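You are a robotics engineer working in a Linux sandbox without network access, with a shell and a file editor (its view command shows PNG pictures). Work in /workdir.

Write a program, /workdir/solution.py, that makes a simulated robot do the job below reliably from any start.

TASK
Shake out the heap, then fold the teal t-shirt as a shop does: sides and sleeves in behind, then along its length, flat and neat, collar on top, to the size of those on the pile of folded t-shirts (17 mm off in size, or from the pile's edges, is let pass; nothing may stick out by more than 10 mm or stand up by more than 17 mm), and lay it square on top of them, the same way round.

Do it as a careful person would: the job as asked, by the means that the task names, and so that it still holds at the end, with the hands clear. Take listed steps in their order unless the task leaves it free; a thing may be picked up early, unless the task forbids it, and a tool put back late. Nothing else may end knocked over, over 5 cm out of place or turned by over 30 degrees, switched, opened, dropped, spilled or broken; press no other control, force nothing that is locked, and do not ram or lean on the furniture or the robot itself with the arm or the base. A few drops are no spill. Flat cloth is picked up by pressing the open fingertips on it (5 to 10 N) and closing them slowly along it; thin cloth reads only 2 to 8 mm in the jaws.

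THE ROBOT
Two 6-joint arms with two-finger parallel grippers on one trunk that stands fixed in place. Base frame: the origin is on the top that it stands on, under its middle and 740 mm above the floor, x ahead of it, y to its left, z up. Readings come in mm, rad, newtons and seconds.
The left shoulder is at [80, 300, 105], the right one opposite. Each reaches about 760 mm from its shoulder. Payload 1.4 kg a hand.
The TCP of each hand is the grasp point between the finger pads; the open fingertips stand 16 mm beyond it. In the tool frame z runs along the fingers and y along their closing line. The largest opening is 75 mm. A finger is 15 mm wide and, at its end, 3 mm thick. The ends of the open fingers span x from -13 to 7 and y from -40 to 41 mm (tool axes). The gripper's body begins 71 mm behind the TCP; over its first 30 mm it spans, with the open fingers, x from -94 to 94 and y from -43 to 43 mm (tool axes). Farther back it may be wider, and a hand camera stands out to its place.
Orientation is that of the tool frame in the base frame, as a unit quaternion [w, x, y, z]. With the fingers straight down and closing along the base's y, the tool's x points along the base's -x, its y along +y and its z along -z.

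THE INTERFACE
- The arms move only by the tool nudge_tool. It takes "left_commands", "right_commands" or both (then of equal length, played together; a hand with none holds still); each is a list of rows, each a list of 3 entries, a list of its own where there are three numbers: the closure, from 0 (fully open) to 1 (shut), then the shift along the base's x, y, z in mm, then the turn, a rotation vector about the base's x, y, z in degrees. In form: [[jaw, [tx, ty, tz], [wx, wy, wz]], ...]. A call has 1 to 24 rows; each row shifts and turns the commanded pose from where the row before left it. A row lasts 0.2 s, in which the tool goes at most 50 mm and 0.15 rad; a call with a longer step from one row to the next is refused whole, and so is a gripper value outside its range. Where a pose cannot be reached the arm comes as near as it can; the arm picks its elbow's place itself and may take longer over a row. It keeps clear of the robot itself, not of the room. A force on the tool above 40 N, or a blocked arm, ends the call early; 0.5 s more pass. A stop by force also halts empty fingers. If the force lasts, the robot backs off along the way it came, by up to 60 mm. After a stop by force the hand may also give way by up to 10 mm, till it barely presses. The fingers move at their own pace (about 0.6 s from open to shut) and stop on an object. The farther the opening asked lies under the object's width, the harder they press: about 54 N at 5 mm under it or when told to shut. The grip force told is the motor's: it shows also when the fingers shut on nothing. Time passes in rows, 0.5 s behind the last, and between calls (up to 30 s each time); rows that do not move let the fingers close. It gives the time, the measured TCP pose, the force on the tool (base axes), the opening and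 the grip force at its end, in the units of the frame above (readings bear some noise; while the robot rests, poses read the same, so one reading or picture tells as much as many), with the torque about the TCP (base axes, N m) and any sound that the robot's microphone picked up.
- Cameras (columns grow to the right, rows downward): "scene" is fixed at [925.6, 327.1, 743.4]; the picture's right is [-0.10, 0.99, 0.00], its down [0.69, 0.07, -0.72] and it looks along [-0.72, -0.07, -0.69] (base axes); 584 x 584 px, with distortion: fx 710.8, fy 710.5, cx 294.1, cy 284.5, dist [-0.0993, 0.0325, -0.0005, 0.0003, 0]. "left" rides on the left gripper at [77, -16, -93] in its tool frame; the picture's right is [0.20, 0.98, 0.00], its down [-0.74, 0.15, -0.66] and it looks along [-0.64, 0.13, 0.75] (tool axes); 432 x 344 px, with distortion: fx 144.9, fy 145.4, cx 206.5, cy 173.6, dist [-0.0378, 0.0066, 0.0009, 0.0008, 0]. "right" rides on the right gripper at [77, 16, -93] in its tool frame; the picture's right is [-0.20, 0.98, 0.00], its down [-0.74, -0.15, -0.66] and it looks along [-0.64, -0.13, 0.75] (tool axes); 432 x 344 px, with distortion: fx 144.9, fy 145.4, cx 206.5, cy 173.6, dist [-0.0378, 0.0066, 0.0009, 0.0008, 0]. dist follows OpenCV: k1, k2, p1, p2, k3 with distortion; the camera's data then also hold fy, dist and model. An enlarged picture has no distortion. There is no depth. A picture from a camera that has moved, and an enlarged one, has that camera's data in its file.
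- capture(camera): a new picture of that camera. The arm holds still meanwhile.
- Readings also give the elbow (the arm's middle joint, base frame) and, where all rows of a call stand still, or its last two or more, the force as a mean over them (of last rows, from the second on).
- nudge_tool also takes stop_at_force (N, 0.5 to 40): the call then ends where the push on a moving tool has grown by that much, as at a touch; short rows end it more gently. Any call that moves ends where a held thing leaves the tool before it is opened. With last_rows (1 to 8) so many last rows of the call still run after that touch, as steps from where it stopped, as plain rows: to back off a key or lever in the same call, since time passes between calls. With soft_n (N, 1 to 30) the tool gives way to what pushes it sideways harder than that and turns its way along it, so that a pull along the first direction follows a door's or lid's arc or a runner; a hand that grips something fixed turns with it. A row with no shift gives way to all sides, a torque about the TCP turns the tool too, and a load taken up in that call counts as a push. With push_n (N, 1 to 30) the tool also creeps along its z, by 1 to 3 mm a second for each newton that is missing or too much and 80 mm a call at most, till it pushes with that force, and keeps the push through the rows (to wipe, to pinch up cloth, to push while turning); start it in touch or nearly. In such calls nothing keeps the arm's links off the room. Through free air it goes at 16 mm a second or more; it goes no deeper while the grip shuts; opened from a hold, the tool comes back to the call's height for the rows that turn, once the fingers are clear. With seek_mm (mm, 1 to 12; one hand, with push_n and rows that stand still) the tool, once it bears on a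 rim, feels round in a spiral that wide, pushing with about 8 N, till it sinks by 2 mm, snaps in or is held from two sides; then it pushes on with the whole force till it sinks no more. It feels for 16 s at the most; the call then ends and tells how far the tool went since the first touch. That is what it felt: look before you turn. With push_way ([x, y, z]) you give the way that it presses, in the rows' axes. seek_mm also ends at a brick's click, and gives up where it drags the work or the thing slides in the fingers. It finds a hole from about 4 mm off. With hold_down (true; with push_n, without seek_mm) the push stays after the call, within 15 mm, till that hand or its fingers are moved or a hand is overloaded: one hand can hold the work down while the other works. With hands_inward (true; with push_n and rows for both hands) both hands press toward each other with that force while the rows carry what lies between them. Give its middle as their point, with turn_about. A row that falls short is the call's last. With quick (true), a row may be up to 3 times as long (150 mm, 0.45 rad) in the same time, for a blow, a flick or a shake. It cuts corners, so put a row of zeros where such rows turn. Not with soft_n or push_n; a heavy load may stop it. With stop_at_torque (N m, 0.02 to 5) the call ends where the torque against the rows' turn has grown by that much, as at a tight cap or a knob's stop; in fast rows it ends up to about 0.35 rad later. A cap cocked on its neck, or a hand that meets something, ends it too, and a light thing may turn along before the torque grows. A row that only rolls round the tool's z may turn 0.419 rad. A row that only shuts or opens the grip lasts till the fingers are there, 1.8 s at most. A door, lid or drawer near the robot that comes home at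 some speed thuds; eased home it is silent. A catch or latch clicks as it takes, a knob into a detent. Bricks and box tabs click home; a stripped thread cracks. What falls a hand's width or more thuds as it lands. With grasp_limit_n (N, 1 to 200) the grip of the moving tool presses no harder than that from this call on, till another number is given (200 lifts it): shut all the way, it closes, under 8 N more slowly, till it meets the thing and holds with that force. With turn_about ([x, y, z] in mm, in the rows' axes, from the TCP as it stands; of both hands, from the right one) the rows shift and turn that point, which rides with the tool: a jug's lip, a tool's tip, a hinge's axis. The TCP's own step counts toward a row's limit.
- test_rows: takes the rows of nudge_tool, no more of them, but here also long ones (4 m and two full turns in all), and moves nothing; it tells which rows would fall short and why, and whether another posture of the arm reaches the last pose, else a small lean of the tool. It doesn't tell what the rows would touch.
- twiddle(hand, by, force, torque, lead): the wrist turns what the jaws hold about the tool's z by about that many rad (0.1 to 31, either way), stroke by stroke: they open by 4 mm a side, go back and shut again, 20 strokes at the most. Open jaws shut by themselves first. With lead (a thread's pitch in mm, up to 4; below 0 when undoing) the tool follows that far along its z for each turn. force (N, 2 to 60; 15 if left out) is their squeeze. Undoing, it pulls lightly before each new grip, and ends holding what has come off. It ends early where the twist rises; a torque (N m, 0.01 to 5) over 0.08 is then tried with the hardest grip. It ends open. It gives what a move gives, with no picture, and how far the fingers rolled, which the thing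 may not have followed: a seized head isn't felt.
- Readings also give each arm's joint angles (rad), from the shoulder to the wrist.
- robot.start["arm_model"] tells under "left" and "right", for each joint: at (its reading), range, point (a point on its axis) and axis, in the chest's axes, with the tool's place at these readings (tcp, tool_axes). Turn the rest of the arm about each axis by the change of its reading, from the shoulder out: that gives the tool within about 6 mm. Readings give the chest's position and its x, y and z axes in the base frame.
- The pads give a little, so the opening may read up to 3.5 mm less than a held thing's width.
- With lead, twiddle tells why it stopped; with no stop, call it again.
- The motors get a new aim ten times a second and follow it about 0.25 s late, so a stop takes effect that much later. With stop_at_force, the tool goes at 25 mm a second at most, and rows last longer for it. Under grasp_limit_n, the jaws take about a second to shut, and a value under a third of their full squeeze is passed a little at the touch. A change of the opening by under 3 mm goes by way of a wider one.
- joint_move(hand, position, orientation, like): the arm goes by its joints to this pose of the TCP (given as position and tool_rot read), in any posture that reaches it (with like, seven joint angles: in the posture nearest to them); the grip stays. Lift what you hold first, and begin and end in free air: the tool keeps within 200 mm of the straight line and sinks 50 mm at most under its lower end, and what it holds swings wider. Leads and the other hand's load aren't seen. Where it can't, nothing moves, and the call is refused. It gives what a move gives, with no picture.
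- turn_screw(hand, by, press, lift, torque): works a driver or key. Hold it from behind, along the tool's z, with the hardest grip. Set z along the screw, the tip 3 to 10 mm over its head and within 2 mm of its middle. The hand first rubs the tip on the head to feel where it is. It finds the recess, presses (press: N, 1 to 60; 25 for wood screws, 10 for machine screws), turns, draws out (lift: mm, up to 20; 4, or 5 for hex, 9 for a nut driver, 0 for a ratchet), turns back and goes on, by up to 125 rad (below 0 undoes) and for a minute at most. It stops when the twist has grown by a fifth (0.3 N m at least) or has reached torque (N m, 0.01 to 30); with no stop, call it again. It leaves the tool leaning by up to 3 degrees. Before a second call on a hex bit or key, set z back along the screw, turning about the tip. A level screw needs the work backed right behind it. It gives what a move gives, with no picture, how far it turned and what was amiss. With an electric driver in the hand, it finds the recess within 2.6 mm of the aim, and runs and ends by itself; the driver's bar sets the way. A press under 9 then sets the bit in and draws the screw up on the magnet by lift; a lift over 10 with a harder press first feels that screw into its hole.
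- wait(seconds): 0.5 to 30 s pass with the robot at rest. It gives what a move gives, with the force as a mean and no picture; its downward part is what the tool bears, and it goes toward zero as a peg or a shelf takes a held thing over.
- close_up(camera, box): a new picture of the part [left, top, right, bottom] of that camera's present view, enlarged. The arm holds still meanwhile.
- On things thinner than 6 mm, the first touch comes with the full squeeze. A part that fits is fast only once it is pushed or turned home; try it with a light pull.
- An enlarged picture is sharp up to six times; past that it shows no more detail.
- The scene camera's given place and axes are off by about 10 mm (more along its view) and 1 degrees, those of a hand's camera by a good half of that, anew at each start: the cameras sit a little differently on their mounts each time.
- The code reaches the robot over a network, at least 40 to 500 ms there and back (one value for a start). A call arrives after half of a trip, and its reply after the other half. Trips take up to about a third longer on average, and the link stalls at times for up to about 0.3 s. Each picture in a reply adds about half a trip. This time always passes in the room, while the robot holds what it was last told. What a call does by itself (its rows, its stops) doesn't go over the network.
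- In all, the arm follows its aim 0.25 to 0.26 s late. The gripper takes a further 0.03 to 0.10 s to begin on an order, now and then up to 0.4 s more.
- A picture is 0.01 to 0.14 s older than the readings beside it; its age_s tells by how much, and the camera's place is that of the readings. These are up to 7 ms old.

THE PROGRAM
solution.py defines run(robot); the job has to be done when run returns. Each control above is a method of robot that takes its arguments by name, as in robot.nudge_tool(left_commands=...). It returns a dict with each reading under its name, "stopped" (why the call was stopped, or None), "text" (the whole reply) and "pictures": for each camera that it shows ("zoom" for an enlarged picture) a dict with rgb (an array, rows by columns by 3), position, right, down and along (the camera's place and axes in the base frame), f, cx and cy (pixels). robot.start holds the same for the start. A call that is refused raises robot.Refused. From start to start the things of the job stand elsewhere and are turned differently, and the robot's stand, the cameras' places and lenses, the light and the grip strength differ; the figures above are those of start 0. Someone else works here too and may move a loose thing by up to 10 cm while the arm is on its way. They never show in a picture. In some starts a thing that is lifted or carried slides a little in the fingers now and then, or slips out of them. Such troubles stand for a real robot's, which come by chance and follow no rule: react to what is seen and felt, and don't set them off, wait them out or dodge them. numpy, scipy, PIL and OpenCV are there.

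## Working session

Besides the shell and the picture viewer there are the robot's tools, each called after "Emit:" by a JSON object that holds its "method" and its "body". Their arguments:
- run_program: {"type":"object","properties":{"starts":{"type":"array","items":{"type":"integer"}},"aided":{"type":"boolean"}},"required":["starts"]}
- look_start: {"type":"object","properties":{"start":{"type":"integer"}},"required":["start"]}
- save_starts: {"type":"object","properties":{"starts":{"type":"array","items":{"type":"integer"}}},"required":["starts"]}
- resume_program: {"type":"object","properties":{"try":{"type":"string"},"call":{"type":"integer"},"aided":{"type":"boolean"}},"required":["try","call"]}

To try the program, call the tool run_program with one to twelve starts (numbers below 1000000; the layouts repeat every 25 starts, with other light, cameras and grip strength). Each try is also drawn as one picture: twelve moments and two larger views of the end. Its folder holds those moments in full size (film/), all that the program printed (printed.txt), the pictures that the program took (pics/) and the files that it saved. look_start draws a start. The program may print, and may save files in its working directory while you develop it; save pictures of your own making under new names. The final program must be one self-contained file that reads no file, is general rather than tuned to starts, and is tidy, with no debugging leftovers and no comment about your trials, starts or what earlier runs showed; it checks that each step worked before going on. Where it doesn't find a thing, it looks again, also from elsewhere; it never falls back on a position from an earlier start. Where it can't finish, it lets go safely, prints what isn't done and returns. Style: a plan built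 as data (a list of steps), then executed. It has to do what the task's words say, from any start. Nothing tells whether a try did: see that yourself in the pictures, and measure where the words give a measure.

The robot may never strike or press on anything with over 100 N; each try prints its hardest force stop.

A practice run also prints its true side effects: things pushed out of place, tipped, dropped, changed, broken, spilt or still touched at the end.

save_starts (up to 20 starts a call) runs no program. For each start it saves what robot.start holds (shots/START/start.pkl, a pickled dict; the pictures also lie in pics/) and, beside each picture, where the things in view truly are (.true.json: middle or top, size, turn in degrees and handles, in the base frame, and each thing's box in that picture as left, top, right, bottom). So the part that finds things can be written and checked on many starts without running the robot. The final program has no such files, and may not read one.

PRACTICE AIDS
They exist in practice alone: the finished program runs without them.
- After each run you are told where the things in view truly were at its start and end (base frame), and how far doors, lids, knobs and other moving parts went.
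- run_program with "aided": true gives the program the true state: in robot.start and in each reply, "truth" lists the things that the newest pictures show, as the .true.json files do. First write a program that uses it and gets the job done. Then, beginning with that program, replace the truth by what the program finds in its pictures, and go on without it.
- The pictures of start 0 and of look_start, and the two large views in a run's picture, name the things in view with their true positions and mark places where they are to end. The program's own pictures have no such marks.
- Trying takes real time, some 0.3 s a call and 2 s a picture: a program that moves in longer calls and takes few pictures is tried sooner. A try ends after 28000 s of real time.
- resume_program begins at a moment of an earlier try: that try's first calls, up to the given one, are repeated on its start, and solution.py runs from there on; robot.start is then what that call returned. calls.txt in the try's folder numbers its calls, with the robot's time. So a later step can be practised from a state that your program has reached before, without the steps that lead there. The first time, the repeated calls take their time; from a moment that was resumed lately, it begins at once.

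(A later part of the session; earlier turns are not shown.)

```bash
cd /workdir/dev; cat src/a_model.py src/b_arms.py
```

```text
import collections
import itertools
import math

import cv2
import numpy as np
from scipy.ndimage import map_coordinates
from scipy.spatial.transform import Rotation

HANDS = ('left', 'right')
UP = np.array([0.0, 0.0, 1.0])


class Trouble(Exception):
    """A step went wrong. The hands let go, and the plan goes on from what the cameras show."""


def heading(angle):
    """Level unit vector at an angle in degrees."""
    return np.array([math.cos(math.radians(angle)), math.sin(math.radians(angle)), 0.0])


def bearing(v):
    return math.degrees(math.atan2(v[1], v[0]))


def wrap(angle, turn=360):
    return (angle + turn / 2) % turn - turn / 2


def level(point, z=0.0):
    return np.array([point[0], point[1], z], float)


def turned(axis, angle):
    return Rotation.from_rotvec(axis * angle, degrees=True).as_matrix()


class Frame:
    """A place and a direction on the table. Called with (ahead, left, up), it gives a point of the base frame."""

    def __init__(self, origin, angle):
        self.origin, self.angle = level(origin), angle
        self.ahead, self.left = heading(angle), heading(angle + 90)

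    def __call__(self, ahead, left=0.0, up=0.0):
        return self.origin + self.ahead * ahead + self.left * left + UP * up

    def place(self, points):
        return self.origin[:2] + np.asarray(points) @ np.array([self.ahead[:2], self.left[:2]])

    def local(self, points):
        return (np.asarray(points)[..., :2] - self.origin[:2]) @ np.array([self.ahead[:2], self.left[:2]]).T


# ------------------------------------------------------------------ the arms' geometry (mm, rad)

BASE = {'left': np.array([60.0, 300.0, 105.0]), 'right': np.array([60.0, -300.0, 105.0])}
MIRROR = {'left': -1, 'right': 1}
UPPER_ARM, ELBOW_OFFSET, FOREARM, WRIST = 264.0, 60.0, 245.0, 74.0
TCP = np.array([44.5, 0.0, 166.0])      # from the wrist's hub, in tool axes
TIP = np.array([-1.0, 0.0, 16.0])       # middle between the fingertips, from the TCP
LOW = np.array([-2.58, -0.75, 0.45, -1.536, -1.535, -2.059])
HIGH = np.array([2.58, 2.059, 3.054, 1.536, 1.535, 2.059])
MARGIN = np.array([0.12, 0.12, 0.12, 0.12, 0.33, 0.12])     # kept from the limits; two wrist axes line up at the fifth's
HAND_BALLS = np.array(                  # x, y, z from the TCP and radius: body, camera and open fingers
    [[-45, 0, -150, 36], [-45, 0, -110, 36], [-72, 0, -84, 30], [-15, 0, -80, 28], [-25, 0, -42, 22], [0, 0, -5, 20],
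     [15, 6, -112, 14], [48, 11, -108, 14], [80, 16, -103, 22]]
    + [[x, side * y, z, radius] for side in (-1, 1)
       for x, y, z, radius in ([-68, 52, -76, 28], [-15, 54, -76, 28], [-25, 48, -42, 22], [-6, 40, -8, 15])], float)
RADII = np.r_[55, 52, 52, 58, 78, 30, 30, 30, 30, 40, 50, 42, 44, HAND_BALLS[:, 3]]
ABOVE_FINGERS = np.r_[[True] * 13, HAND_BALLS[:, 2] < -60]
BASE_RADIUS, POST_RADIUS = 62, 35       # of an arm's base and of the post at the origin
FOOT = np.array([42.0, 102.0, 45.0])    # how far the plate under an arm's base counts as reaching
ROOM = 30                               # kept between the robot's parts


def attitude(yaw, tilt=0.0):
    """Tool axes for pinching up a ridge that runs along yaw, with the fingers tilted toward it."""
    return Rotation.from_euler('ZY', [yaw, -tilt], degrees=True).as_matrix() @ np.diag([-1.0, 1.0, -1.0])


def ridge_of(axes):
    return bearing(np.cross(axes[:, 1], UP))


def chain(hand, q):
    """TCP, tool axes and the centres of the balls that cover the arm, for joints of any leading shape."""
    a, b, c, d, e, f = np.moveaxis(np.asarray(q, float)[..., None], -2, 0)
    out = np.concatenate([np.cos(a), np.sin(a), 0 * a], -1)
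    side = np.concatenate([-np.sin(a), np.cos(a), 0 * a], -1)

    def way(angle):
        return out * np.sin(angle) + UP * np.cos(angle)

    def between(start, end, shares):
        return start[..., None, :] + (end - start)[..., None, :] * shares[:, None]

    shoulder = BASE[hand] + 20 * out
    elbow = shoulder + UPPER_ARM * way(b)
    bend = elbow + ELBOW_OFFSET * way(b + c - math.pi / 2)
    wrist = bend + FOREARM * way(b + c)
    x, z = way(b + c + d + math.pi / 2), way(b + c + d)
    hub = wrist + WRIST * z
    motors = np.stack([wrist + 12 * z, hub, hub - 62 * x], -2)
    y, z = side * np.cos(e) + z * np.sin(e), z * np.cos(e) - side * np.sin(e)
    x, y = x * np.cos(f) + y * np.sin(f), y * np.cos(f) - x * np.sin(f)
    axes = np.stack([x, y, z], -1)
    tcp = hub + axes @ TCP
    balls = [between(shoulder, elbow, np.arange(2, 6) / 5), between(bend, wrist, np.r_[0.08, 0.4:1:5j]), motors,
             tcp[..., None, :] + (HAND_BALLS[:, :3] * [1, MIRROR[hand], 1]) @ np.swapaxes(axes, -1, -2)]
    return tcp, axes, np.concatenate(balls, -2)


def fingertips(hand, q):
    tcp, axes, _ = chain(hand, q)
    return tcp + axes @ TIP


def gaps(first, second):
    """For each ball of one arm, the room to the other arm."""
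    distance = np.linalg.norm(first[..., :, None, :] - second[..., None, :, :], axis=-1)
    return (distance - RADII[:, None] - RADII).min(-1)


def outside_box(beyond):
    """How far points lie outside a box, from how far they lie beyond its faces along each of its axes."""
    return np.linalg.norm(np.maximum(beyond, 0), axis=-1) + np.minimum(beyond.max(-1), 0)


def own_gaps(hand, balls):
    """For each ball of the hand, the room to its own upper arm, base and foot, and to the post."""
    hand_balls = balls[..., 10:, :]
    upper_arm = (np.linalg.norm(hand_balls[..., None, :] - balls[..., None, :4, :], axis=-1) - RADII[:4]).min(-1)
    from_base = hand_balls - BASE[hand]
    base = np.hypot(np.linalg.norm(from_base[..., :2], axis=-1), np.maximum(0, from_base[..., 2])) - BASE_RADIUS
    foot = outside_box(np.abs(hand_balls - level(BASE[hand])) - FOOT)
    post = np.linalg.norm(hand_balls[..., :2], axis=-1) - POST_RADIUS
    return np.minimum.reduce([upper_arm, base, foot, post]) - RADII[10:]


def firmness(yaw, lean, tilt, swing):
    """Weights on turns about a ridge along yaw, about the closing line and about the vertical."""
    return np.array([lean * heading(yaw), tilt * heading(yaw + 90), swing * UP])


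class Planner:
    """Finds postures ({hand: joints}) that keep the arms clear of each other, of the table and of the pile."""

    def __init__(self):
        self.pile = None

    def settle(self, joints, goals, inertia):
        """Joints that best meet the goals, from the given ones on, and the cost that is left.

        A goal is (fingertip point, tool axes, firmness). Hands without a goal stay and are kept clear of."""
        moved = [hand for hand in HANDS if hand in goals]
        before = np.concatenate([joints[hand] for hand in moved])
        parked = {hand: chain(hand, joints[hand])[2] for hand in joints if hand not in goals}
        low, high = np.tile(LOW + MARGIN, len(moved)), np.tile(HIGH - MARGIN, len(moved))

        def misfit(x):
            parts, balls = [inertia * (x - before), 400 * (x - np.clip(x, low, high))], dict(parked)
            for i, hand in enumerate(moved):
                point, wanted, weights = goals[hand]
                tcp, axes, balls[hand] = chain(hand, x[:, 6 * i:6 * i + 6])
                turn = Rotation.from_matrix(axes @ wanted.T).as_rotvec()
                body, radii = balls[hand][:, ABOVE_FINGERS], RADII[ABOVE_FINGERS]
                parts += [2 * (tcp + axes @ TIP - point), turn @ weights.T,
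                          x[:, 6 * i + 4, None] * np.interp(point[2], (220, 360), (0, 25)),   # high up, a straight wrist
                          np.maximum(0, ROOM - own_gaps(hand, balls[hand])),
                          0.5 * np.maximum(0, min(point[2], 45) + 15 + radii - body[..., 2])]
                if self.pile:
                    parts.append(np.maximum(0, 22 + radii - self.pile.distance(body)))
            if len(balls) == 2:
                parts.append(np.maximum(0, ROOM - gaps(balls['left'], balls['right'])))
            return np.concatenate(parts, 1)

        x, unit = before.copy(), np.eye(len(before))
        for _ in range(40):
            errors = misfit(np.vstack([x, x + 1e-5 * unit]))
            slope = (errors[1:] - errors[0]).T / 1e-5
            steps = [-np.linalg.solve(slope.T @ slope + damping * unit, slope.T @ errors[0])
                     for damping in (1, 30, 1e3, 3e4, 1e6)]
            trials = x + np.array([step * 0.4 / max(np.abs(step).max(), 0.4) for step in steps] + [0 * x])
            costs = (misfit(trials) ** 2).sum(1)
            x = trials[costs.argmin()]
            if costs[-1] - costs.min() < 0.002 + 0.001 * costs.min():
                break
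        return dict(joints, **{hand: x[6 * i:6 * i + 6] for i, hand in enumerate(moved)}), costs.min()

    def stance(self, joints, grips, swing):
        """Joints with level fingertips over each grip (point, ridge yaw, tilt), and their cost."""
        joints, goals = dict(joints), {}
        for hand, (point, yaw, tilt) in grips.items():
            toward = point - BASE[hand]
            far = np.clip((np.hypot(*toward[:2]) - 200) / 450, 0, 1)
            roll = math.radians(np.clip(wrap(bearing(toward) - yaw), -105, 105))
            joints[hand] = np.array([math.radians(bearing(toward)), 1.2 * far, 2.2 - 1.5 * far, 0.9 - 0.4 * far, 0, roll])
            goals[hand] = (point, attitude(yaw, tilt), firmness(yaw, 200, 8, swing))
        joints = self.settle(joints, {hand: (point + 30 * UP, *rest) for hand, (point, *rest) in goals.items()}, 0.1)[0]
        joints, cost = self.settle(joints, goals, 0.1)
        return self.shifted(joints, {hand: goals[hand][0] for hand in goals}), cost

    def shifted(self, joints, points):
        """The same attitudes with the fingertips at other points, the closing lines level."""
        goals = {}
        for hand, point in points.items():
            axes = chain(hand, joints[hand])[1]
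            yaw = ridge_of(axes)
            tilt = math.degrees(math.atan2(axes[:, 2] @ heading(yaw), -axes[2, 2]))
            goals[hand] = (point, attitude(yaw, tilt), firmness(yaw, 200, 30, 60))
        return self.settle(joints, goals, 1)[0]

    def route(self, joints, ways, step, leans=None, turn=0.0):
        """Joints that take the fingertips through the ways' points, in steps of that length, and their mean cost.

        Two hands turn with the line between them, one hand by `turn` degrees. At each point the fingers lean
        by `leans` degrees to the left of that line (from the right hand to the left one), if they can."""
        hands = list(ways)
        points = {hand: np.array([fingertips(hand, joints[hand]), *ways[hand]]) for hand in hands}
        start = {hand: chain(hand, joints[hand])[1] for hand in hands}
        legs = np.max([np.linalg.norm(np.diff(points[hand], axis=0), axis=1) for hand in hands], 0)
        marks = np.r_[0, np.cumsum(legs + 1e-6)]
        stops = np.linspace(0, marks[-1], math.ceil(marks[-1] / step) + 1)
        track = {hand: np.stack([np.interp(stops, marks, column) for column in points[hand].T], 1) for hand in hands}
        if len(hands) == 2:
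            across = track['left'] - track['right']
            line = np.degrees(np.unwrap(np.arctan2(across[:, 1], across[:, 0])))
        else:
            line = ridge_of(start[hands[0]]) + turn * stops / stops[-1]
        lean = {}
        for hand in hands:
            fingers = start[hand][:, 2]
            now = math.degrees(math.atan2(fingers @ heading(line[0] + 90), -fingers[2]))
            lean[hand] = np.interp(stops, marks, np.r_[now, leans or np.zeros(len(legs))]) - now
        stages, total = [], 0.0
        for i in range(1, len(stops)):
            goals = {hand: (track[hand][i],
                            turned(heading(line[i]), lean[hand][i]) @ turned(UP, line[i] - line[0]) @ start[hand],
                            firmness(line[i], 8, 20, 20)) for hand in hands}
            joints, cost = self.settle(joints, goals, 4)
            stages.append({hand: joints[hand] for hand in hands})
            total += cost
        return stages, total / len(stages)

    def best_stance(self, joints, grips, ways, leans=None, swing=30):
        """Of the ways to stand over the grips (point, ridge yaw), the one that best suits what follows, and its cost."""
        options = {}
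        for hand, (point, yaw) in grips.items():
            tried = [(self.stance({}, {hand: (point, yaw + flip, tilt)}, swing)[1], yaw + flip, tilt)
                     for flip in (0, 180) for tilt in (-15, 5, 30)]
            options[hand] = [(point, yaw, tilt) for cost, yaw, tilt in tried if cost < min(tried)[0] + 90]
        found = []
        for choice in itertools.product(*options.values()):
            posture, cost = self.stance(joints, dict(zip(grips, choice)), swing)
            if all(max(np.abs(posture[hand] - other[hand]).max() for hand in grips) > 0.15 for other, _ in found):
                found.append((posture, cost + self.route(posture, ways, 90, leans)[1]))
        return min(found, key=lambda option: option[1])
# ------------------------------------------------------------------ moving the arms

STIFFNESS = np.array([80, 80, 80, 10, 10, 10.0])                 # N m per rad
FRICTION = np.array([0.006, 0.015, 0.017, 0.021, 0.010, 0.016])  # rad by which a joint trails its command
SAG = np.array([0, -0.002, 0.005, 0, 0, 0])
SHUT, HALF_OPEN, WIDE_OPEN = 1.0, 0.5, 0.0
EMPTY = 0.7                                                      # mm that shut fingers read with no cloth in them


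def lookout(hand, yaw):
    """High, folded posture in which the hand's camera looks down on the table."""
    return np.array([yaw, -0.24, 1.12, 1.44, -0.2 * MIRROR[hand], 1.95 * MIRROR[hand]])


def pressing(hand, q, force):
    """What the soft joints must be told beyond q for the fingertips to press straight down with that force."""
    heights = fingertips(hand, np.vstack([q, q + 1e-5 * np.eye(6)]))[:, 2]
    return -force * (heights[1:] - heights[0]) / 1e-2 / STIFFNESS


class Arms:
    """Both arms, driven by their joints through the rows of nudge_tool."""

    def __init__(self, robot):
        self.robot, self.reply, self.planner = robot, robot.start, Planner()
        self.offset = {hand: np.zeros(6) for hand in HANDS}      # true joints less read joints
        self.joints = {hand: self.measured(hand) for hand in HANDS}
        self.command = dict(self.joints)
        self.trend = {hand: np.zeros(6) for hand in HANDS}       # the way in which each joint last moved
        self.jaw = dict.fromkeys(HANDS, WIDE_OPEN)

    def measured(self, hand):
        a, sign = self.reply[hand + '_joint angles'], MIRROR[hand]
        return np.array([sign * a[0], a[1], a[3], a[4], sign * (a[5] - math.pi / 2), sign * a[6]]) + self.offset[hand]

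    def tip(self, hand):
        return fingertips(hand, self.joints[hand])

    def opening(self, hand):
        return self.reply[hand + '_opening']

    def holds(self, hand):
        return self.jaw[hand] == SHUT and self.opening(hand) > EMPTY

    def anchor(self):
        """Make the commanded poses known, since rows only tell changes."""
        for hand in HANDS:
            q, sign = np.clip(self.command[hand], LOW + 0.03, HIGH - 0.03), MIRROR[hand]
            tcp, axes, _ = chain(hand, q)
            like = [sign * q[0], q[1], 0.0, q[2], q[3], sign * q[4] + math.pi / 2, sign * q[5]]
            try:
                self.reply = self.robot.joint_move(
                    hand=hand, position=tcp.tolist(), like=[float(angle) for angle in like],
                    orientation=np.roll(Rotation.from_matrix(axes).as_quat(), 1).tolist())
                self.command[hand] = q
            except self.robot.Refused:
                continue

    def play(self, stages, jaw=None, force=0.0, quick=False):
        """Go through the stages ({hand: joints}). Jaw and downward force are one value, or one for each stage."""
        hands, rows = list(stages[0]), []
        was = {hand: self.measured(hand) for hand in hands}
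        last = {hand: self.command[hand] for hand in hands}
        for stage, closure, push in zip(stages, np.broadcast_to(jaw, len(stages)), np.broadcast_to(force, len(stages))):
            aim = {}
            for hand, q in stage.items():
                if q is not self.joints[hand]:
                    self.trend[hand] = np.clip(self.trend[hand] + (q - was[hand]) / 0.006, -1, 1)
                self.joints[hand] = was[hand] = q
                self.jaw[hand] = self.jaw[hand] if closure is None else float(closure)
                aim[hand] = np.clip(q - self.offset[hand] + FRICTION * self.trend[hand] - SAG + pressing(hand, q, push),
                                    LOW + 0.01, HIGH - 0.01)
            rows += self.split(last, aim, 3 if quick else 1)
            last = aim
        for first in range(0, len(rows), 24):
            self.send(rows[first:first + 24], quick)

    def split(self, last, aim, pace):
        """Rows ({hand: (joints, row)}) from one command to the next, none too long."""
        for count in itertools.count(1):
            steps, longest = {}, 0.0
            for hand in aim:
                q = np.linspace(last[hand], aim[hand], count + 1)
                tcp, axes, _ = chain(hand, q)
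                shifts = np.diff(tcp, axis=0)
                turns = Rotation.from_matrix(axes[1:] @ np.swapaxes(axes[:-1], 1, 2)).as_rotvec()
                longest = max(longest, np.linalg.norm(shifts, axis=1).max() / 49, np.linalg.norm(turns, axis=1).max() / 0.147,
                              np.abs(q[1] - q[0]).max() / 0.16)
                steps[hand] = [(at, [self.jaw[hand], shift.tolist(), np.degrees(turn).tolist()])
                               for at, shift, turn in zip(q[1:], shifts, turns)]
            if longest <= pace:
                return [{hand: steps[hand][i] for hand in aim} for i in range(count)]

    def send(self, rows, quick):
        commands = {hand + '_commands': [row[hand][1] for row in rows] for hand in rows[0]}
        try:
            self.reply = self.robot.nudge_tool(**commands, quick=quick)
        except self.robot.Refused as refusal:
            self.joints = {hand: self.measured(hand) for hand in HANDS}
            raise Trouble(f'a move was refused: {refusal}') from None
        self.command.update({hand: rows[-1][hand][0] for hand in rows[0]})
        trace_move(self, rows)  #dev
        if self.reply['stopped'] or any(words in self.reply['text'] for words in ('out of reach', 'commanded pose is now')):
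            for hand in rows[0]:
                self.joints[hand] = self.measured(hand)
                self.command[hand] = self.joints[hand] - self.offset[hand]
            raise Trouble(self.reply['stopped'] or 'an arm fell short')

    def grip(self, hands, jaw):
        self.play([{hand: self.joints[hand] for hand in hands}], jaw)

    def carry(self, ways, step=20, leans=None, turn=0.0, quick=False):
        """Take the fingertips through the ways' points, `step` mm to a row."""
        self.play(self.planner.route(self.joints, ways, step, leans, turn)[0], quick=quick)

    def travel(self, goals, jaw=None):
        """Take empty hands to other postures: directly or folded up, at once or in turn, whichever is clear."""
        def folded(q):
            return np.array([q[0], -0.2, 1.25, 1.35, 0.0, q[5]])

        options, count = {}, 15
        for hand in HANDS:
            start, end = self.joints[hand], goals.get(hand)
            vias = [[], [folded(end)], [folded(start)], [folded(start), folded(end)]] if hand in goals else [[]]
            options[hand] = []
            for via in vias:
                corners = np.array([start, *via, goals.get(hand, start)])
                marks = np.r_[0, np.cumsum(np.abs(np.diff(corners, axis=0)).max(1) + 1e-6)]
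                path = np.stack([np.interp(np.linspace(0, marks[-1], count), marks, column) for column in corners.T], 1)
                balls = chain(hand, path)[2]
                clear = (balls[..., 2] - RADII).min(1)
                risk = max(0, min(clear[0], clear[-1], 130) - 5 - clear.min()) + max(0, 20 - own_gaps(hand, balls).min())
                options[hand].append((path, balls, marks[-1], 0.2 * risk))
        along, wait, done = np.arange(count), np.zeros(count, int), np.full(count, count - 1)
        timings = [(along, along), (np.r_[along, done], np.r_[wait, along]), (np.r_[wait, along], np.r_[along, done])]
        ranked = []
        for left, right, (i, j) in itertools.product(options['left'], options['right'], timings):
            room = gaps(left[1][i], right[1][j]).min(1)
            length = max(left[2], right[2]) if len(i) == count else left[2] + right[2]
            ranked.append((length + left[3] + right[3] + 0.2 * max(0, min(40, room[0], room[-1]) - room.min()),
                           {'left': left[0][i], 'right': right[0][j]}))
        paths = min(ranked, key=lambda option: option[0])[1]
        self.play([{hand: paths[hand][i] for hand in goals} for i in range(1, len(paths['left']))], jaw)

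    def press(self, points, force):
        """From just above, set the fingertips on the points and press, without pushing sideways."""
        joints, stages = self.joints, []
        for height in (20, 12, 6, 1, -2):
            joints = self.planner.shifted(joints, {hand: point + UP * (height + 7 * abs(chain(hand, joints[hand])[1][2, 0]))
                                                   for hand, point in points.items()})
            stages.append({hand: joints[hand] for hand in points})
        self.play(stages + stages[-1:] * 2, force=np.array([0, 0, 0, 0, 0.2, 0.6, 1]) * force)

    def shut(self, drifts, force, rows):
        """Close the pressing fingers slowly along the cloth, while each hand moves by its drift."""
        hands = list(drifts)
        stages = [{hand: self.joints[hand] for hand in hands}] * rows
        if np.any(list(drifts.values())):
            end = self.planner.shifted(self.joints, {hand: self.tip(hand) + drifts[hand] for hand in hands})
            stages = [{hand: self.joints[hand] + share * (end[hand] - self.joints[hand]) for hand in hands}
                      for share in np.linspace(0, 1, rows + 1)[1:]]
        self.play(stages, np.linspace(self.jaw[hands[0]], SHUT, rows + 1)[1:], force * np.linspace(1.05, 0.8, rows))
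        self.play(stages[-1:], SHUT, force * 0.8)

    def release(self, hands, wipes=None, jaw=HALF_OPEN):
        """Open, stroke the pinched ridge flat by the wipes, if any, and rise."""
        self.grip(hands, jaw)
        start = {hand: (self.tip(hand), chain(hand, self.joints[hand])[1]) for hand in hands}
        strokes = [(share, 0) for share in (0.25, 0.5, 0.75, 1)] if wipes else []
        joints, stages = self.joints, []
        for share, rise in strokes + [(1, 20), (1, 45), (1, 80)]:
            goals = {hand: (tip + UP * rise + (share * wipes[hand] if wipes else 0), axes, 8 * np.eye(3))
                     for hand, (tip, axes) in start.items()}
            joints = self.planner.settle(joints, goals, 2)[0]
            stages.append({hand: joints[hand] for hand in hands})
        self.play(stages)
```

```bash
cd /workdir/dev; cat src/c_eyes.py src/d_things.py
```

```text
# ------------------------------------------------------------------ seeing

CELL = 2.0                              # mm to a cell of the table's map; its columns run along x, its rows along y
MAP_CORNER = np.array([-100.0, -700.0])
MAP = MAP_CORNER + CELL * np.stack(np.meshgrid(np.arange(480), np.arange(700)), -1)
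FINGER_APEX = np.array([5.5, 0.0, 16.0])                 # the point of the shut fingers, as their camera sees it
SPREADS = np.r_[np.radians([0.8, 0.8, 0.8, 2, 2, 2]), [3.5] * 3, [0.01] * 3]   # of joint offsets and camera mounts


def to_cells(points):
    return (np.asarray(points)[..., :2] - MAP_CORNER) / CELL


def filled(outline):
    cells = np.round(to_cells(outline) * 16).astype(np.int32)
    return cv2.fillPoly(np.zeros(MAP.shape[:2], np.uint8), [cells], 1, shift=4) > 0


def grown(mask, by):
    """The mask, grown by so many mm, or shrunk if that is below zero."""
    return depth_in(~mask) <= by if by > 0 else depth_in(mask) > -by


def depth_in(mask):
    """How many mm each cell lies inside the mask."""
    return cv2.distanceTransform(mask.astype(np.uint8), cv2.DIST_L2, 5).clip(0, 1e4) * CELL


def agreed(shown, seen):
    """The cells that show something in every view that sees them."""
    return (shown | ~seen).all(0) & seen.any(0)


def outline_of(mask):
    """Outline of the mask's largest piece, in mm."""
    pieces = cv2.findContours(mask.astype(np.uint8), cv2.RETR_EXTERNAL, cv2.CHAIN_APPROX_NONE)[0]
    return MAP_CORNER + CELL * max(pieces, key=cv2.contourArea)[:, 0]


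class View:
    """A picture of a hand's camera, with the joints as they read and the camera's place on the tool."""

    def __init__(self, hand, picture, joints, opening):
        self.hand, self.rgb, self.joints, self.opening = hand, picture['rgb'], joints, opening
        self.lens = np.array([[picture['f'], 0, picture['cx']], [0, picture.get('fy', picture['f']), picture['cy']], [0, 0, 1]])
        self.distortion = np.array(picture.get('dist', np.zeros(5)), float)
        tcp, axes, _ = chain(hand, joints)
        self.mount = axes.T @ (np.array(picture['position']) - tcp)
        self.aim = axes.T @ np.array([picture['right'], picture['down'], picture['along']]).T
        self.position, self.axes = self.pose(np.zeros(12))
        self.balls = []                 # of the arms, where they may hide the table

    def pose(self, errors):
        """The camera's place and axes, given the joints' offsets and the errors of its mount."""
        tcp, axes, _ = chain(self.hand, self.joints + errors[:6])
        return tcp + axes @ (self.mount + errors[6:9]), axes @ self.aim @ Rotation.from_rotvec(errors[9:]).as_matrix()

    def rays(self, pixels):
        flat = cv2.undistortPoints(np.array(pixels, float).reshape(-1, 1, 2), self.lens, self.distortion)[:, 0]
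        rays = np.c_[flat, np.ones(len(flat))]
        return rays / np.linalg.norm(rays, axis=1, keepdims=True)

    def hidden(self, x, y):
        """Whether the gripper hides these directions."""
        return (y > -0.17) & (np.abs(x) < self.opening / 190 + np.minimum(0.66, 0.19 + 0.74 * y))

    def pixels(self, points):
        """Where points show in the picture, and whether they do."""
        local = (points - self.position) @ self.axes
        x, y = (np.clip(local[..., i] / np.maximum(local[..., 2], 1e-3), -2, 2) for i in (0, 1))
        k1, k2, p1, p2, _ = self.distortion
        square = x * x + y * y
        scale = 1 + k1 * square + k2 * square ** 2
        bent = np.stack([x * scale + 2 * p1 * x * y + p2 * (square + 2 * x * x),
                         y * scale + 2 * p2 * x * y + p1 * (square + 2 * y * y)], -1)
        pixels = bent * np.diag(self.lens)[:2] + self.lens[:2, 2]
        inside = (pixels > 1).all(-1) & (pixels < np.array(self.rgb.shape[1::-1]) - 2).all(-1)
        return pixels.astype(np.float32), inside & ~self.hidden(x, y)

    def from_above(self, height):
        """The logarithm of the picture, laid on the map at that height, and the cells that it shows."""
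        pixels, seen = self.pixels(np.dstack([MAP, np.full(MAP.shape[:2], float(height))]))
        rays = np.dstack([MAP, np.full(MAP.shape[:2], float(height))])[seen] - self.position
        rays /= np.linalg.norm(rays, axis=1, keepdims=True)
        clear = np.ones(len(rays), bool)
        for centre, radius in self.balls:
            toward = centre - self.position
            clear &= rays @ toward < math.sqrt(max(0, toward @ toward - radius ** 2))
        seen[seen] = clear
        rgb = cv2.remap(self.rgb.astype(np.float32), pixels, None, cv2.INTER_LINEAR)
        return np.log(cv2.GaussianBlur(rgb, (0, 0), 0.7) + 8), seen


def matching_rays(views):
    """Rays (view, other view, ray, other ray) to the features that two views share."""
    sift, features, found = cv2.SIFT_create(contrastThreshold=0.012), [], []
    for view in views:
        points, marks = sift.detectAndCompute(cv2.cvtColor(view.rgb, cv2.COLOR_RGB2GRAY), None)
        rays = view.rays([point.pt for point in points])
        free = ~view.hidden(rays[:, 0] / rays[:, 2], rays[:, 1] / rays[:, 2])
        features.append((rays[free], marks[free]))
    for i, j in itertools.combinations(range(len(views)), 2):
        for best, second in cv2.BFMatcher().knnMatch(features[i][1], features[j][1], k=2):
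            first, other = features[i][0][best.queryIdx], features[j][0][best.trainIdx]
            if best.distance < 0.8 * second.distance and np.linalg.norm(first - other) > 0.04:
                found.append((i, j, first, other))
    return [np.array(column) for column in zip(*found)]


def apex_ray(views):
    """Ray to the point of the shut fingers: the dark wedge that stays in place through all the views."""
    view = views[0]
    tcp, axes, _ = chain(view.hand, view.joints)
    column, row = np.round(view.pixels(tcp + axes @ FINGER_APEX)[0]).astype(int)
    brightest = np.max([each.rgb.mean(2) for each in views], 0).astype(np.float32)
    down, across = np.mgrid[-8:17, -12:13]
    wedge = np.clip(np.maximum(np.abs(across) - 1.8 - 0.33 * down, -down) + 0.5, 0, 1).astype(np.float32)
    scores = cv2.matchTemplate(brightest[row - 22:row + 31, column - 26:column + 27], wedge, cv2.TM_CCOEFF_NORMED)
    peak = cv2.minMaxLoc(cv2.resize(scores, None, fx=5, fy=5, interpolation=cv2.INTER_CUBIC))[3]
    return view.rays([(np.array(peak) - 2) / 5 + [column - 14, row - 14]])[0]


def calibrated(views):
    """For each hand, the errors of its joints and its camera's mount with which the views agree best."""
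    first, second, rays, other_rays = matching_rays(views)
    shut = {hand: [view for view in views if view.hand == hand and view.opening < 5] for hand in HANDS}
    apex = {hand: apex_ray(shut[hand]) for hand in HANDS}

    def misfit(x):
        errors = dict(zip(HANDS, x[:24].reshape(2, 12) * SPREADS))
        places, axes = (np.array(part) for part in zip(*(view.pose(errors[view.hand]) for view in views)))
        axes = axes @ Rotation.from_rotvec(x[24:].reshape(-1, 3) * 0.003).as_matrix()
        base = places[second] - places[first]
        base /= np.linalg.norm(base, axis=1, keepdims=True) + 1
        a, b = np.einsum('nij,nj->ni', axes[first], rays), np.einsum('nij,nj->ni', axes[second], other_rays)
        across, other_across = np.cross(base, a), np.cross(base, b)
        parts = [(across * b).sum(1) / np.sqrt((across ** 2 + other_across ** 2).sum(1) + 1e-3)]
        for hand in HANDS:
            view, error = shut[hand][0], errors[hand]
            ray = view.aim @ Rotation.from_rotvec(error[9:]).apply(apex[hand])
            parts.append(np.cross(ray, FINGER_APEX - view.mount - error[6:9]))
        return np.concatenate(parts)

    x = np.zeros(24 + 3 * len(views))
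    unit = np.eye(len(x))
    for tolerance in np.repeat([0.05, 0.02, 0.008, 0.004, 0.002], 3):
        errors = misfit(x)
        slope = np.stack([(misfit(x + 1e-3 * step) - errors) / 1e-3 for step in unit], 1)
        weights = (tolerance / (tolerance ** 2 + errors ** 2)) ** 2
        weights[-6:] = 1
        x -= np.linalg.solve(slope.T @ (slope * weights[:, None]) + unit, slope.T @ (weights * errors) + x)
    trace('calibration', len(rays), (np.abs(errors) < 0.003).sum(), np.round(x[:24], 1), np.abs(x[24:]).max().round(1))  #dev
    return dict(zip(HANDS, x[:24].reshape(2, 12) * SPREADS))


def wood_of(views):
    """Logarithm of the table top's colour: the commonest warm one within reach."""
    samples = []
    for view in views:
        tone, seen = view.from_above(0)
        tone = tone[seen & (np.linalg.norm(MAP - [400, 0], axis=-1) < 300)]
        samples.append(tone[tone[:, 0] > tone[:, 1] + 0.12])
    return np.median(np.concatenate(samples), 0)


class Eyes:
    """The cameras on the hands."""

    def __init__(self, arms):
        self.arms, self.robot = arms, arms.robot
        self.errors = {hand: np.zeros(12) for hand in HANDS}
        self.wood = {}

    def view(self, hand, picture):
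        arms = self.arms
        view = View(hand, picture, arms.measured(hand) - arms.offset[hand], arms.opening(hand))
        view.position, view.axes = view.pose(self.errors[hand])
        for arm in HANDS:
            balls = list(zip(chain(arm, arms.measured(arm))[2], RADII))
            view.balls += [(BASE[arm] - 40 * UP, 70)] + (balls[:10] if arm == hand else balls)
        return view

    def look(self, hand):
        return self.view(hand, self.robot.capture(camera=hand)['pictures'][hand])

    def look_closely(self, view, points):
        """An enlarged picture of the part of a view that holds the points."""
        pixels, size = view.pixels(points)[0], np.array(view.rgb.shape[1::-1])
        low = np.clip(pixels.min(0), 0, size - 40)
        high = np.clip(pixels.max(0), low + 39, size)
        reply = self.robot.close_up(camera=view.hand, box=[int(edge) for edge in (*low, *high)])
        return self.view(view.hand, reply['pictures']['zoom'])

    def colours(self, views, height):
        """For each view and cell at that height, how much redder, yellower and lighter than the wood; NaN if unseen."""
        maps = []
        for view in views:
            tone, seen = view.from_above(height)
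            red, green, blue = np.moveaxis(np.where(seen[..., None], tone - self.wood[view.hand], np.nan), -1, 0)
            maps.append([red - green, green - blue, green])
        return np.moveaxis(np.array(maps), 1, 0)

    def calibrate(self):
        """Look around from several postures and work out how the joints and the cameras are off. Gives the views."""
        arms = self.arms
        views = [self.look(hand) for hand in HANDS]
        arms.anchor()
        for yaws in ((-0.65, -0.25), (-0.2, 0.2), (0.25, 0.65)):
            arms.travel({hand: lookout(hand, yaw) for hand, yaw in zip(HANDS, yaws)}, SHUT)
            views += [self.look(hand) for hand in HANDS]
        working = {hand: (np.array([330.0, -130.0 * MIRROR[hand], 150.0]), 25 * MIRROR[hand], 10) for hand in HANDS}
        arms.travel(arms.planner.stance(arms.joints, working, 30)[0])
        views += [self.look(hand) for hand in HANDS]
        self.errors = calibrated(views)
        for view in views:
            view.position, view.axes = view.pose(self.errors[view.hand])
        for hand in HANDS:
            arms.offset[hand] = self.errors[hand][:6]
            arms.joints[hand] = arms.joints[hand] + arms.offset[hand]
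            self.wood[hand] = wood_of([view for view in views if view.hand == hand])
        return views[2:8]
# ------------------------------------------------------------------ the things on the table

def signed_depth(mask):
    """How many mm each cell lies inside the mask's edge; below zero outside it."""
    return np.where(mask, depth_in(mask) - CELL / 2, CELL / 2 - depth_in(~mask))


def sample(field, points):
    """A map's values at points of any leading shape."""
    cells = np.moveaxis(to_cells(points), -1, 0)
    return map_coordinates(field.astype(np.float32), cells[::-1].reshape(2, -1), order=1, mode='nearest').reshape(cells.shape[1:])


def free_top(eyes, views):
    """The part of the table that is bare, or has only the shirt on it."""
    red, yellow, _ = eyes.colours(views, 0)
    bare = ((np.abs(red) < 0.12) & (np.abs(yellow) < 0.14)) | ((red < -0.5) & (yellow > -0.5))
    top = grown(grown(2 * bare.sum(0) > np.isfinite(red).sum(0), 24), -36)
    clear = np.min([np.linalg.norm(MAP - BASE[hand][:2], axis=-1) for hand in HANDS], 0) > 100
    return grown(filled(outline_of(top)), 12) & clear & (MAP[..., 0] > 70)


def box_of(mask, angle):
    """Middle, length and width of the mask along about that direction, from its straight sides."""
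    points = outline_of(mask)
    for _ in range(3):
        frame = Frame(points.mean(0), angle)
        along, across = frame.local(points).T
        middle = np.abs(along - (along.min() + along.max()) / 2) < 0.36 * np.ptp(along)
        sides = [middle & (sign * across > 0) for sign in (1, -1)]
        angle += math.degrees(np.mean([np.polyfit(along[side], across[side], 1)[0] for side in sides]))
    left, right = (np.median(across[side]) for side in sides)
    back, front = np.percentile(along, [4, 99.5])
    return Frame(frame((back + front) / 2, (left + right) / 2), angle), front - back + CELL, left - right + CELL


class Pile:
    """The folded shirts: the height of the top one's edge, its size, and a frame in its middle that points to the collar."""

    def __init__(self, eyes, views, height=None):
        def warmth(z):
            red, yellow, _ = eyes.colours(views, z)
            return yellow + np.maximum(red, yellow)     # red is cut off in bright pictures

        def agreement(z):
            shown = warmth(z) / half
            both = near & (np.isfinite(shown).sum(0) > 1)
            return (agreed(shown > 1, np.isfinite(shown)) & both).sum() / (1 + ((shown > 1).any(0) & both).sum())

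        warm = warmth(height or 30)
        core = grown(np.nansum(warm.clip(-0.2, 0.45), 0) > 0.2 * np.isfinite(warm).sum(0), -24)
        if core.sum() * CELL ** 2 < 6000:
            raise Trouble('the pile is not in sight')
        core = filled(outline_of(core))
        near = grown(core, 70)
        half = np.array([np.nanmedian(np.r_[each[core], 0.5]) for each in warm])[:, None, None] / 2
        self.height = height or max(range(20, 56, 2), key=agreement)
        warm = warmth(self.height)
        self.mask = filled(outline_of(agreed(warm > half, np.isfinite(warm)) & near))
        _, (first, second), angle = cv2.minAreaRect(outline_of(self.mask).astype(np.float32))
        angle += 90 * (second > first)
        frame, length, width = box_of(self.mask, angle)
        ends = frame.local(MAP[self.mask])
        ends = ends[np.abs(ends[:, 0]) > length / 2 - 14, 0]
        self.frame, self.length, self.width = box_of(self.mask, frame.angle + 180 * (np.sign(ends).sum() > 0))

    def distance(self, points):
        """How far points lie outside the pile."""
        local = np.concatenate([np.abs(self.frame.local(points)), points[..., 2:]], -1)
        return outside_box(local - [self.length / 2 + 8, self.width / 2 + 8, self.height + 8])


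class Cloth:
    """The teal shirt as the views show it from above."""

    def __init__(self, eyes, views, height):
        red, yellow, light = eyes.colours(views, height)
        seen = np.isfinite(red)
        teal = agreed((red < -0.36) & (yellow > -0.5), seen) & grown(agreed((red < -0.5) & (yellow > -0.5), seen), 6)
        if grown(teal, -6).sum() * CELL ** 2 < 4000:
            raise Trouble('the shirt is not in sight')
        whole = outline_of(grown(grown(teal, -4), 24))
        hull = grown(filled(cv2.convexHull(whole.astype(np.float32))[:, 0]), -24)
        paler = agreed((red < -0.14) | ((yellow > 0.3) & (red < 0.02)), seen) & hull
        self.outline = outline_of(grown(grown(teal | paler, -3), 3) & grown(hull, 12))
        self.mask = filled(self.outline)
        self.depth = signed_depth(self.mask)
        self.area, self.middle = self.mask.sum() * CELL ** 2, MAP[self.mask].mean(0)
        self.whole = not (grown(self.mask, 8) & ~seen.any(0)).any()
        printed = grown(grown(paler & agreed(red > -0.45, seen) & (self.depth > 10), -5), 5)
        self.print = MAP[printed].mean(0) if printed.sum() * CELL ** 2 > 2000 else None
        inked = (red > -0.45) & ((red < -0.07) | (yellow > 0.25)) & (self.depth > 10)
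        sun, wave = (np.concatenate([MAP[grown(each, -4)] for each in inked & (sign * (yellow + 0.1) > 0)]) for sign in (1, -1))
        clear = min(len(sun), len(wave)) * CELL ** 2 > 350 * len(views)
        self.chest = Frame(wave.mean(0), bearing(sun.mean(0) - wave.mean(0))) if clear else None    # looks to the collar

    def footing(self, spots, yaw):
        """How far inside the cloth both half-open fingertips stand at these spots, for a ridge along yaw."""
        return np.min([sample(self.depth, spots + Frame((0, 0), yaw)(along, across)[:2])
                       for along in (-7, 7) for across in (-19, 19)], 0)

    def hold_near(self, point, yaw, margin=8):
        """The place nearest to the point where the fingers can pinch a ridge along yaw."""
        spots = MAP[self.depth > 0]
        lack = np.maximum(0, margin - self.footing(spots, yaw))
        return spots[(np.linalg.norm(spots - point[:2], axis=1) + 8 * lack).argmin()]

    def ends(self):
        """The two points of the outline that lie farthest apart."""
        hull = cv2.convexHull(self.outline.astype(np.float32))[:, 0].astype(float)
        return max(itertools.combinations(hull, 2), key=lambda pair: np.linalg.norm(pair[0] - pair[1]))

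    def bluntness(self, point):
        return (np.linalg.norm(MAP[self.mask] - point, axis=1) < 50).sum()

    def fitted(self, frame, points):
        """The frame, moved so that its points lie on the outline, and how far inside it each of them then lies."""
        def misfit(x):
            return sample(self.depth, Frame(x[:2], x[2] / 4).place(points))

        x = np.array([*frame.origin[:2], 4 * frame.angle])
        for tolerance in np.repeat([25, 10, 4], 4):
            errors = misfit(x)
            slope = np.stack([(misfit(x + step) - misfit(x - step)) / 4 for step in 2 * np.eye(3)], 1)
            weights = 1 / (1 + (errors / tolerance) ** 2)
            x -= np.linalg.solve(slope.T @ (slope * weights[:, None]) + 0.05 * np.eye(3), slope.T @ (weights * errors))
        return Frame(x[:2], x[2] / 4), misfit(x)
```

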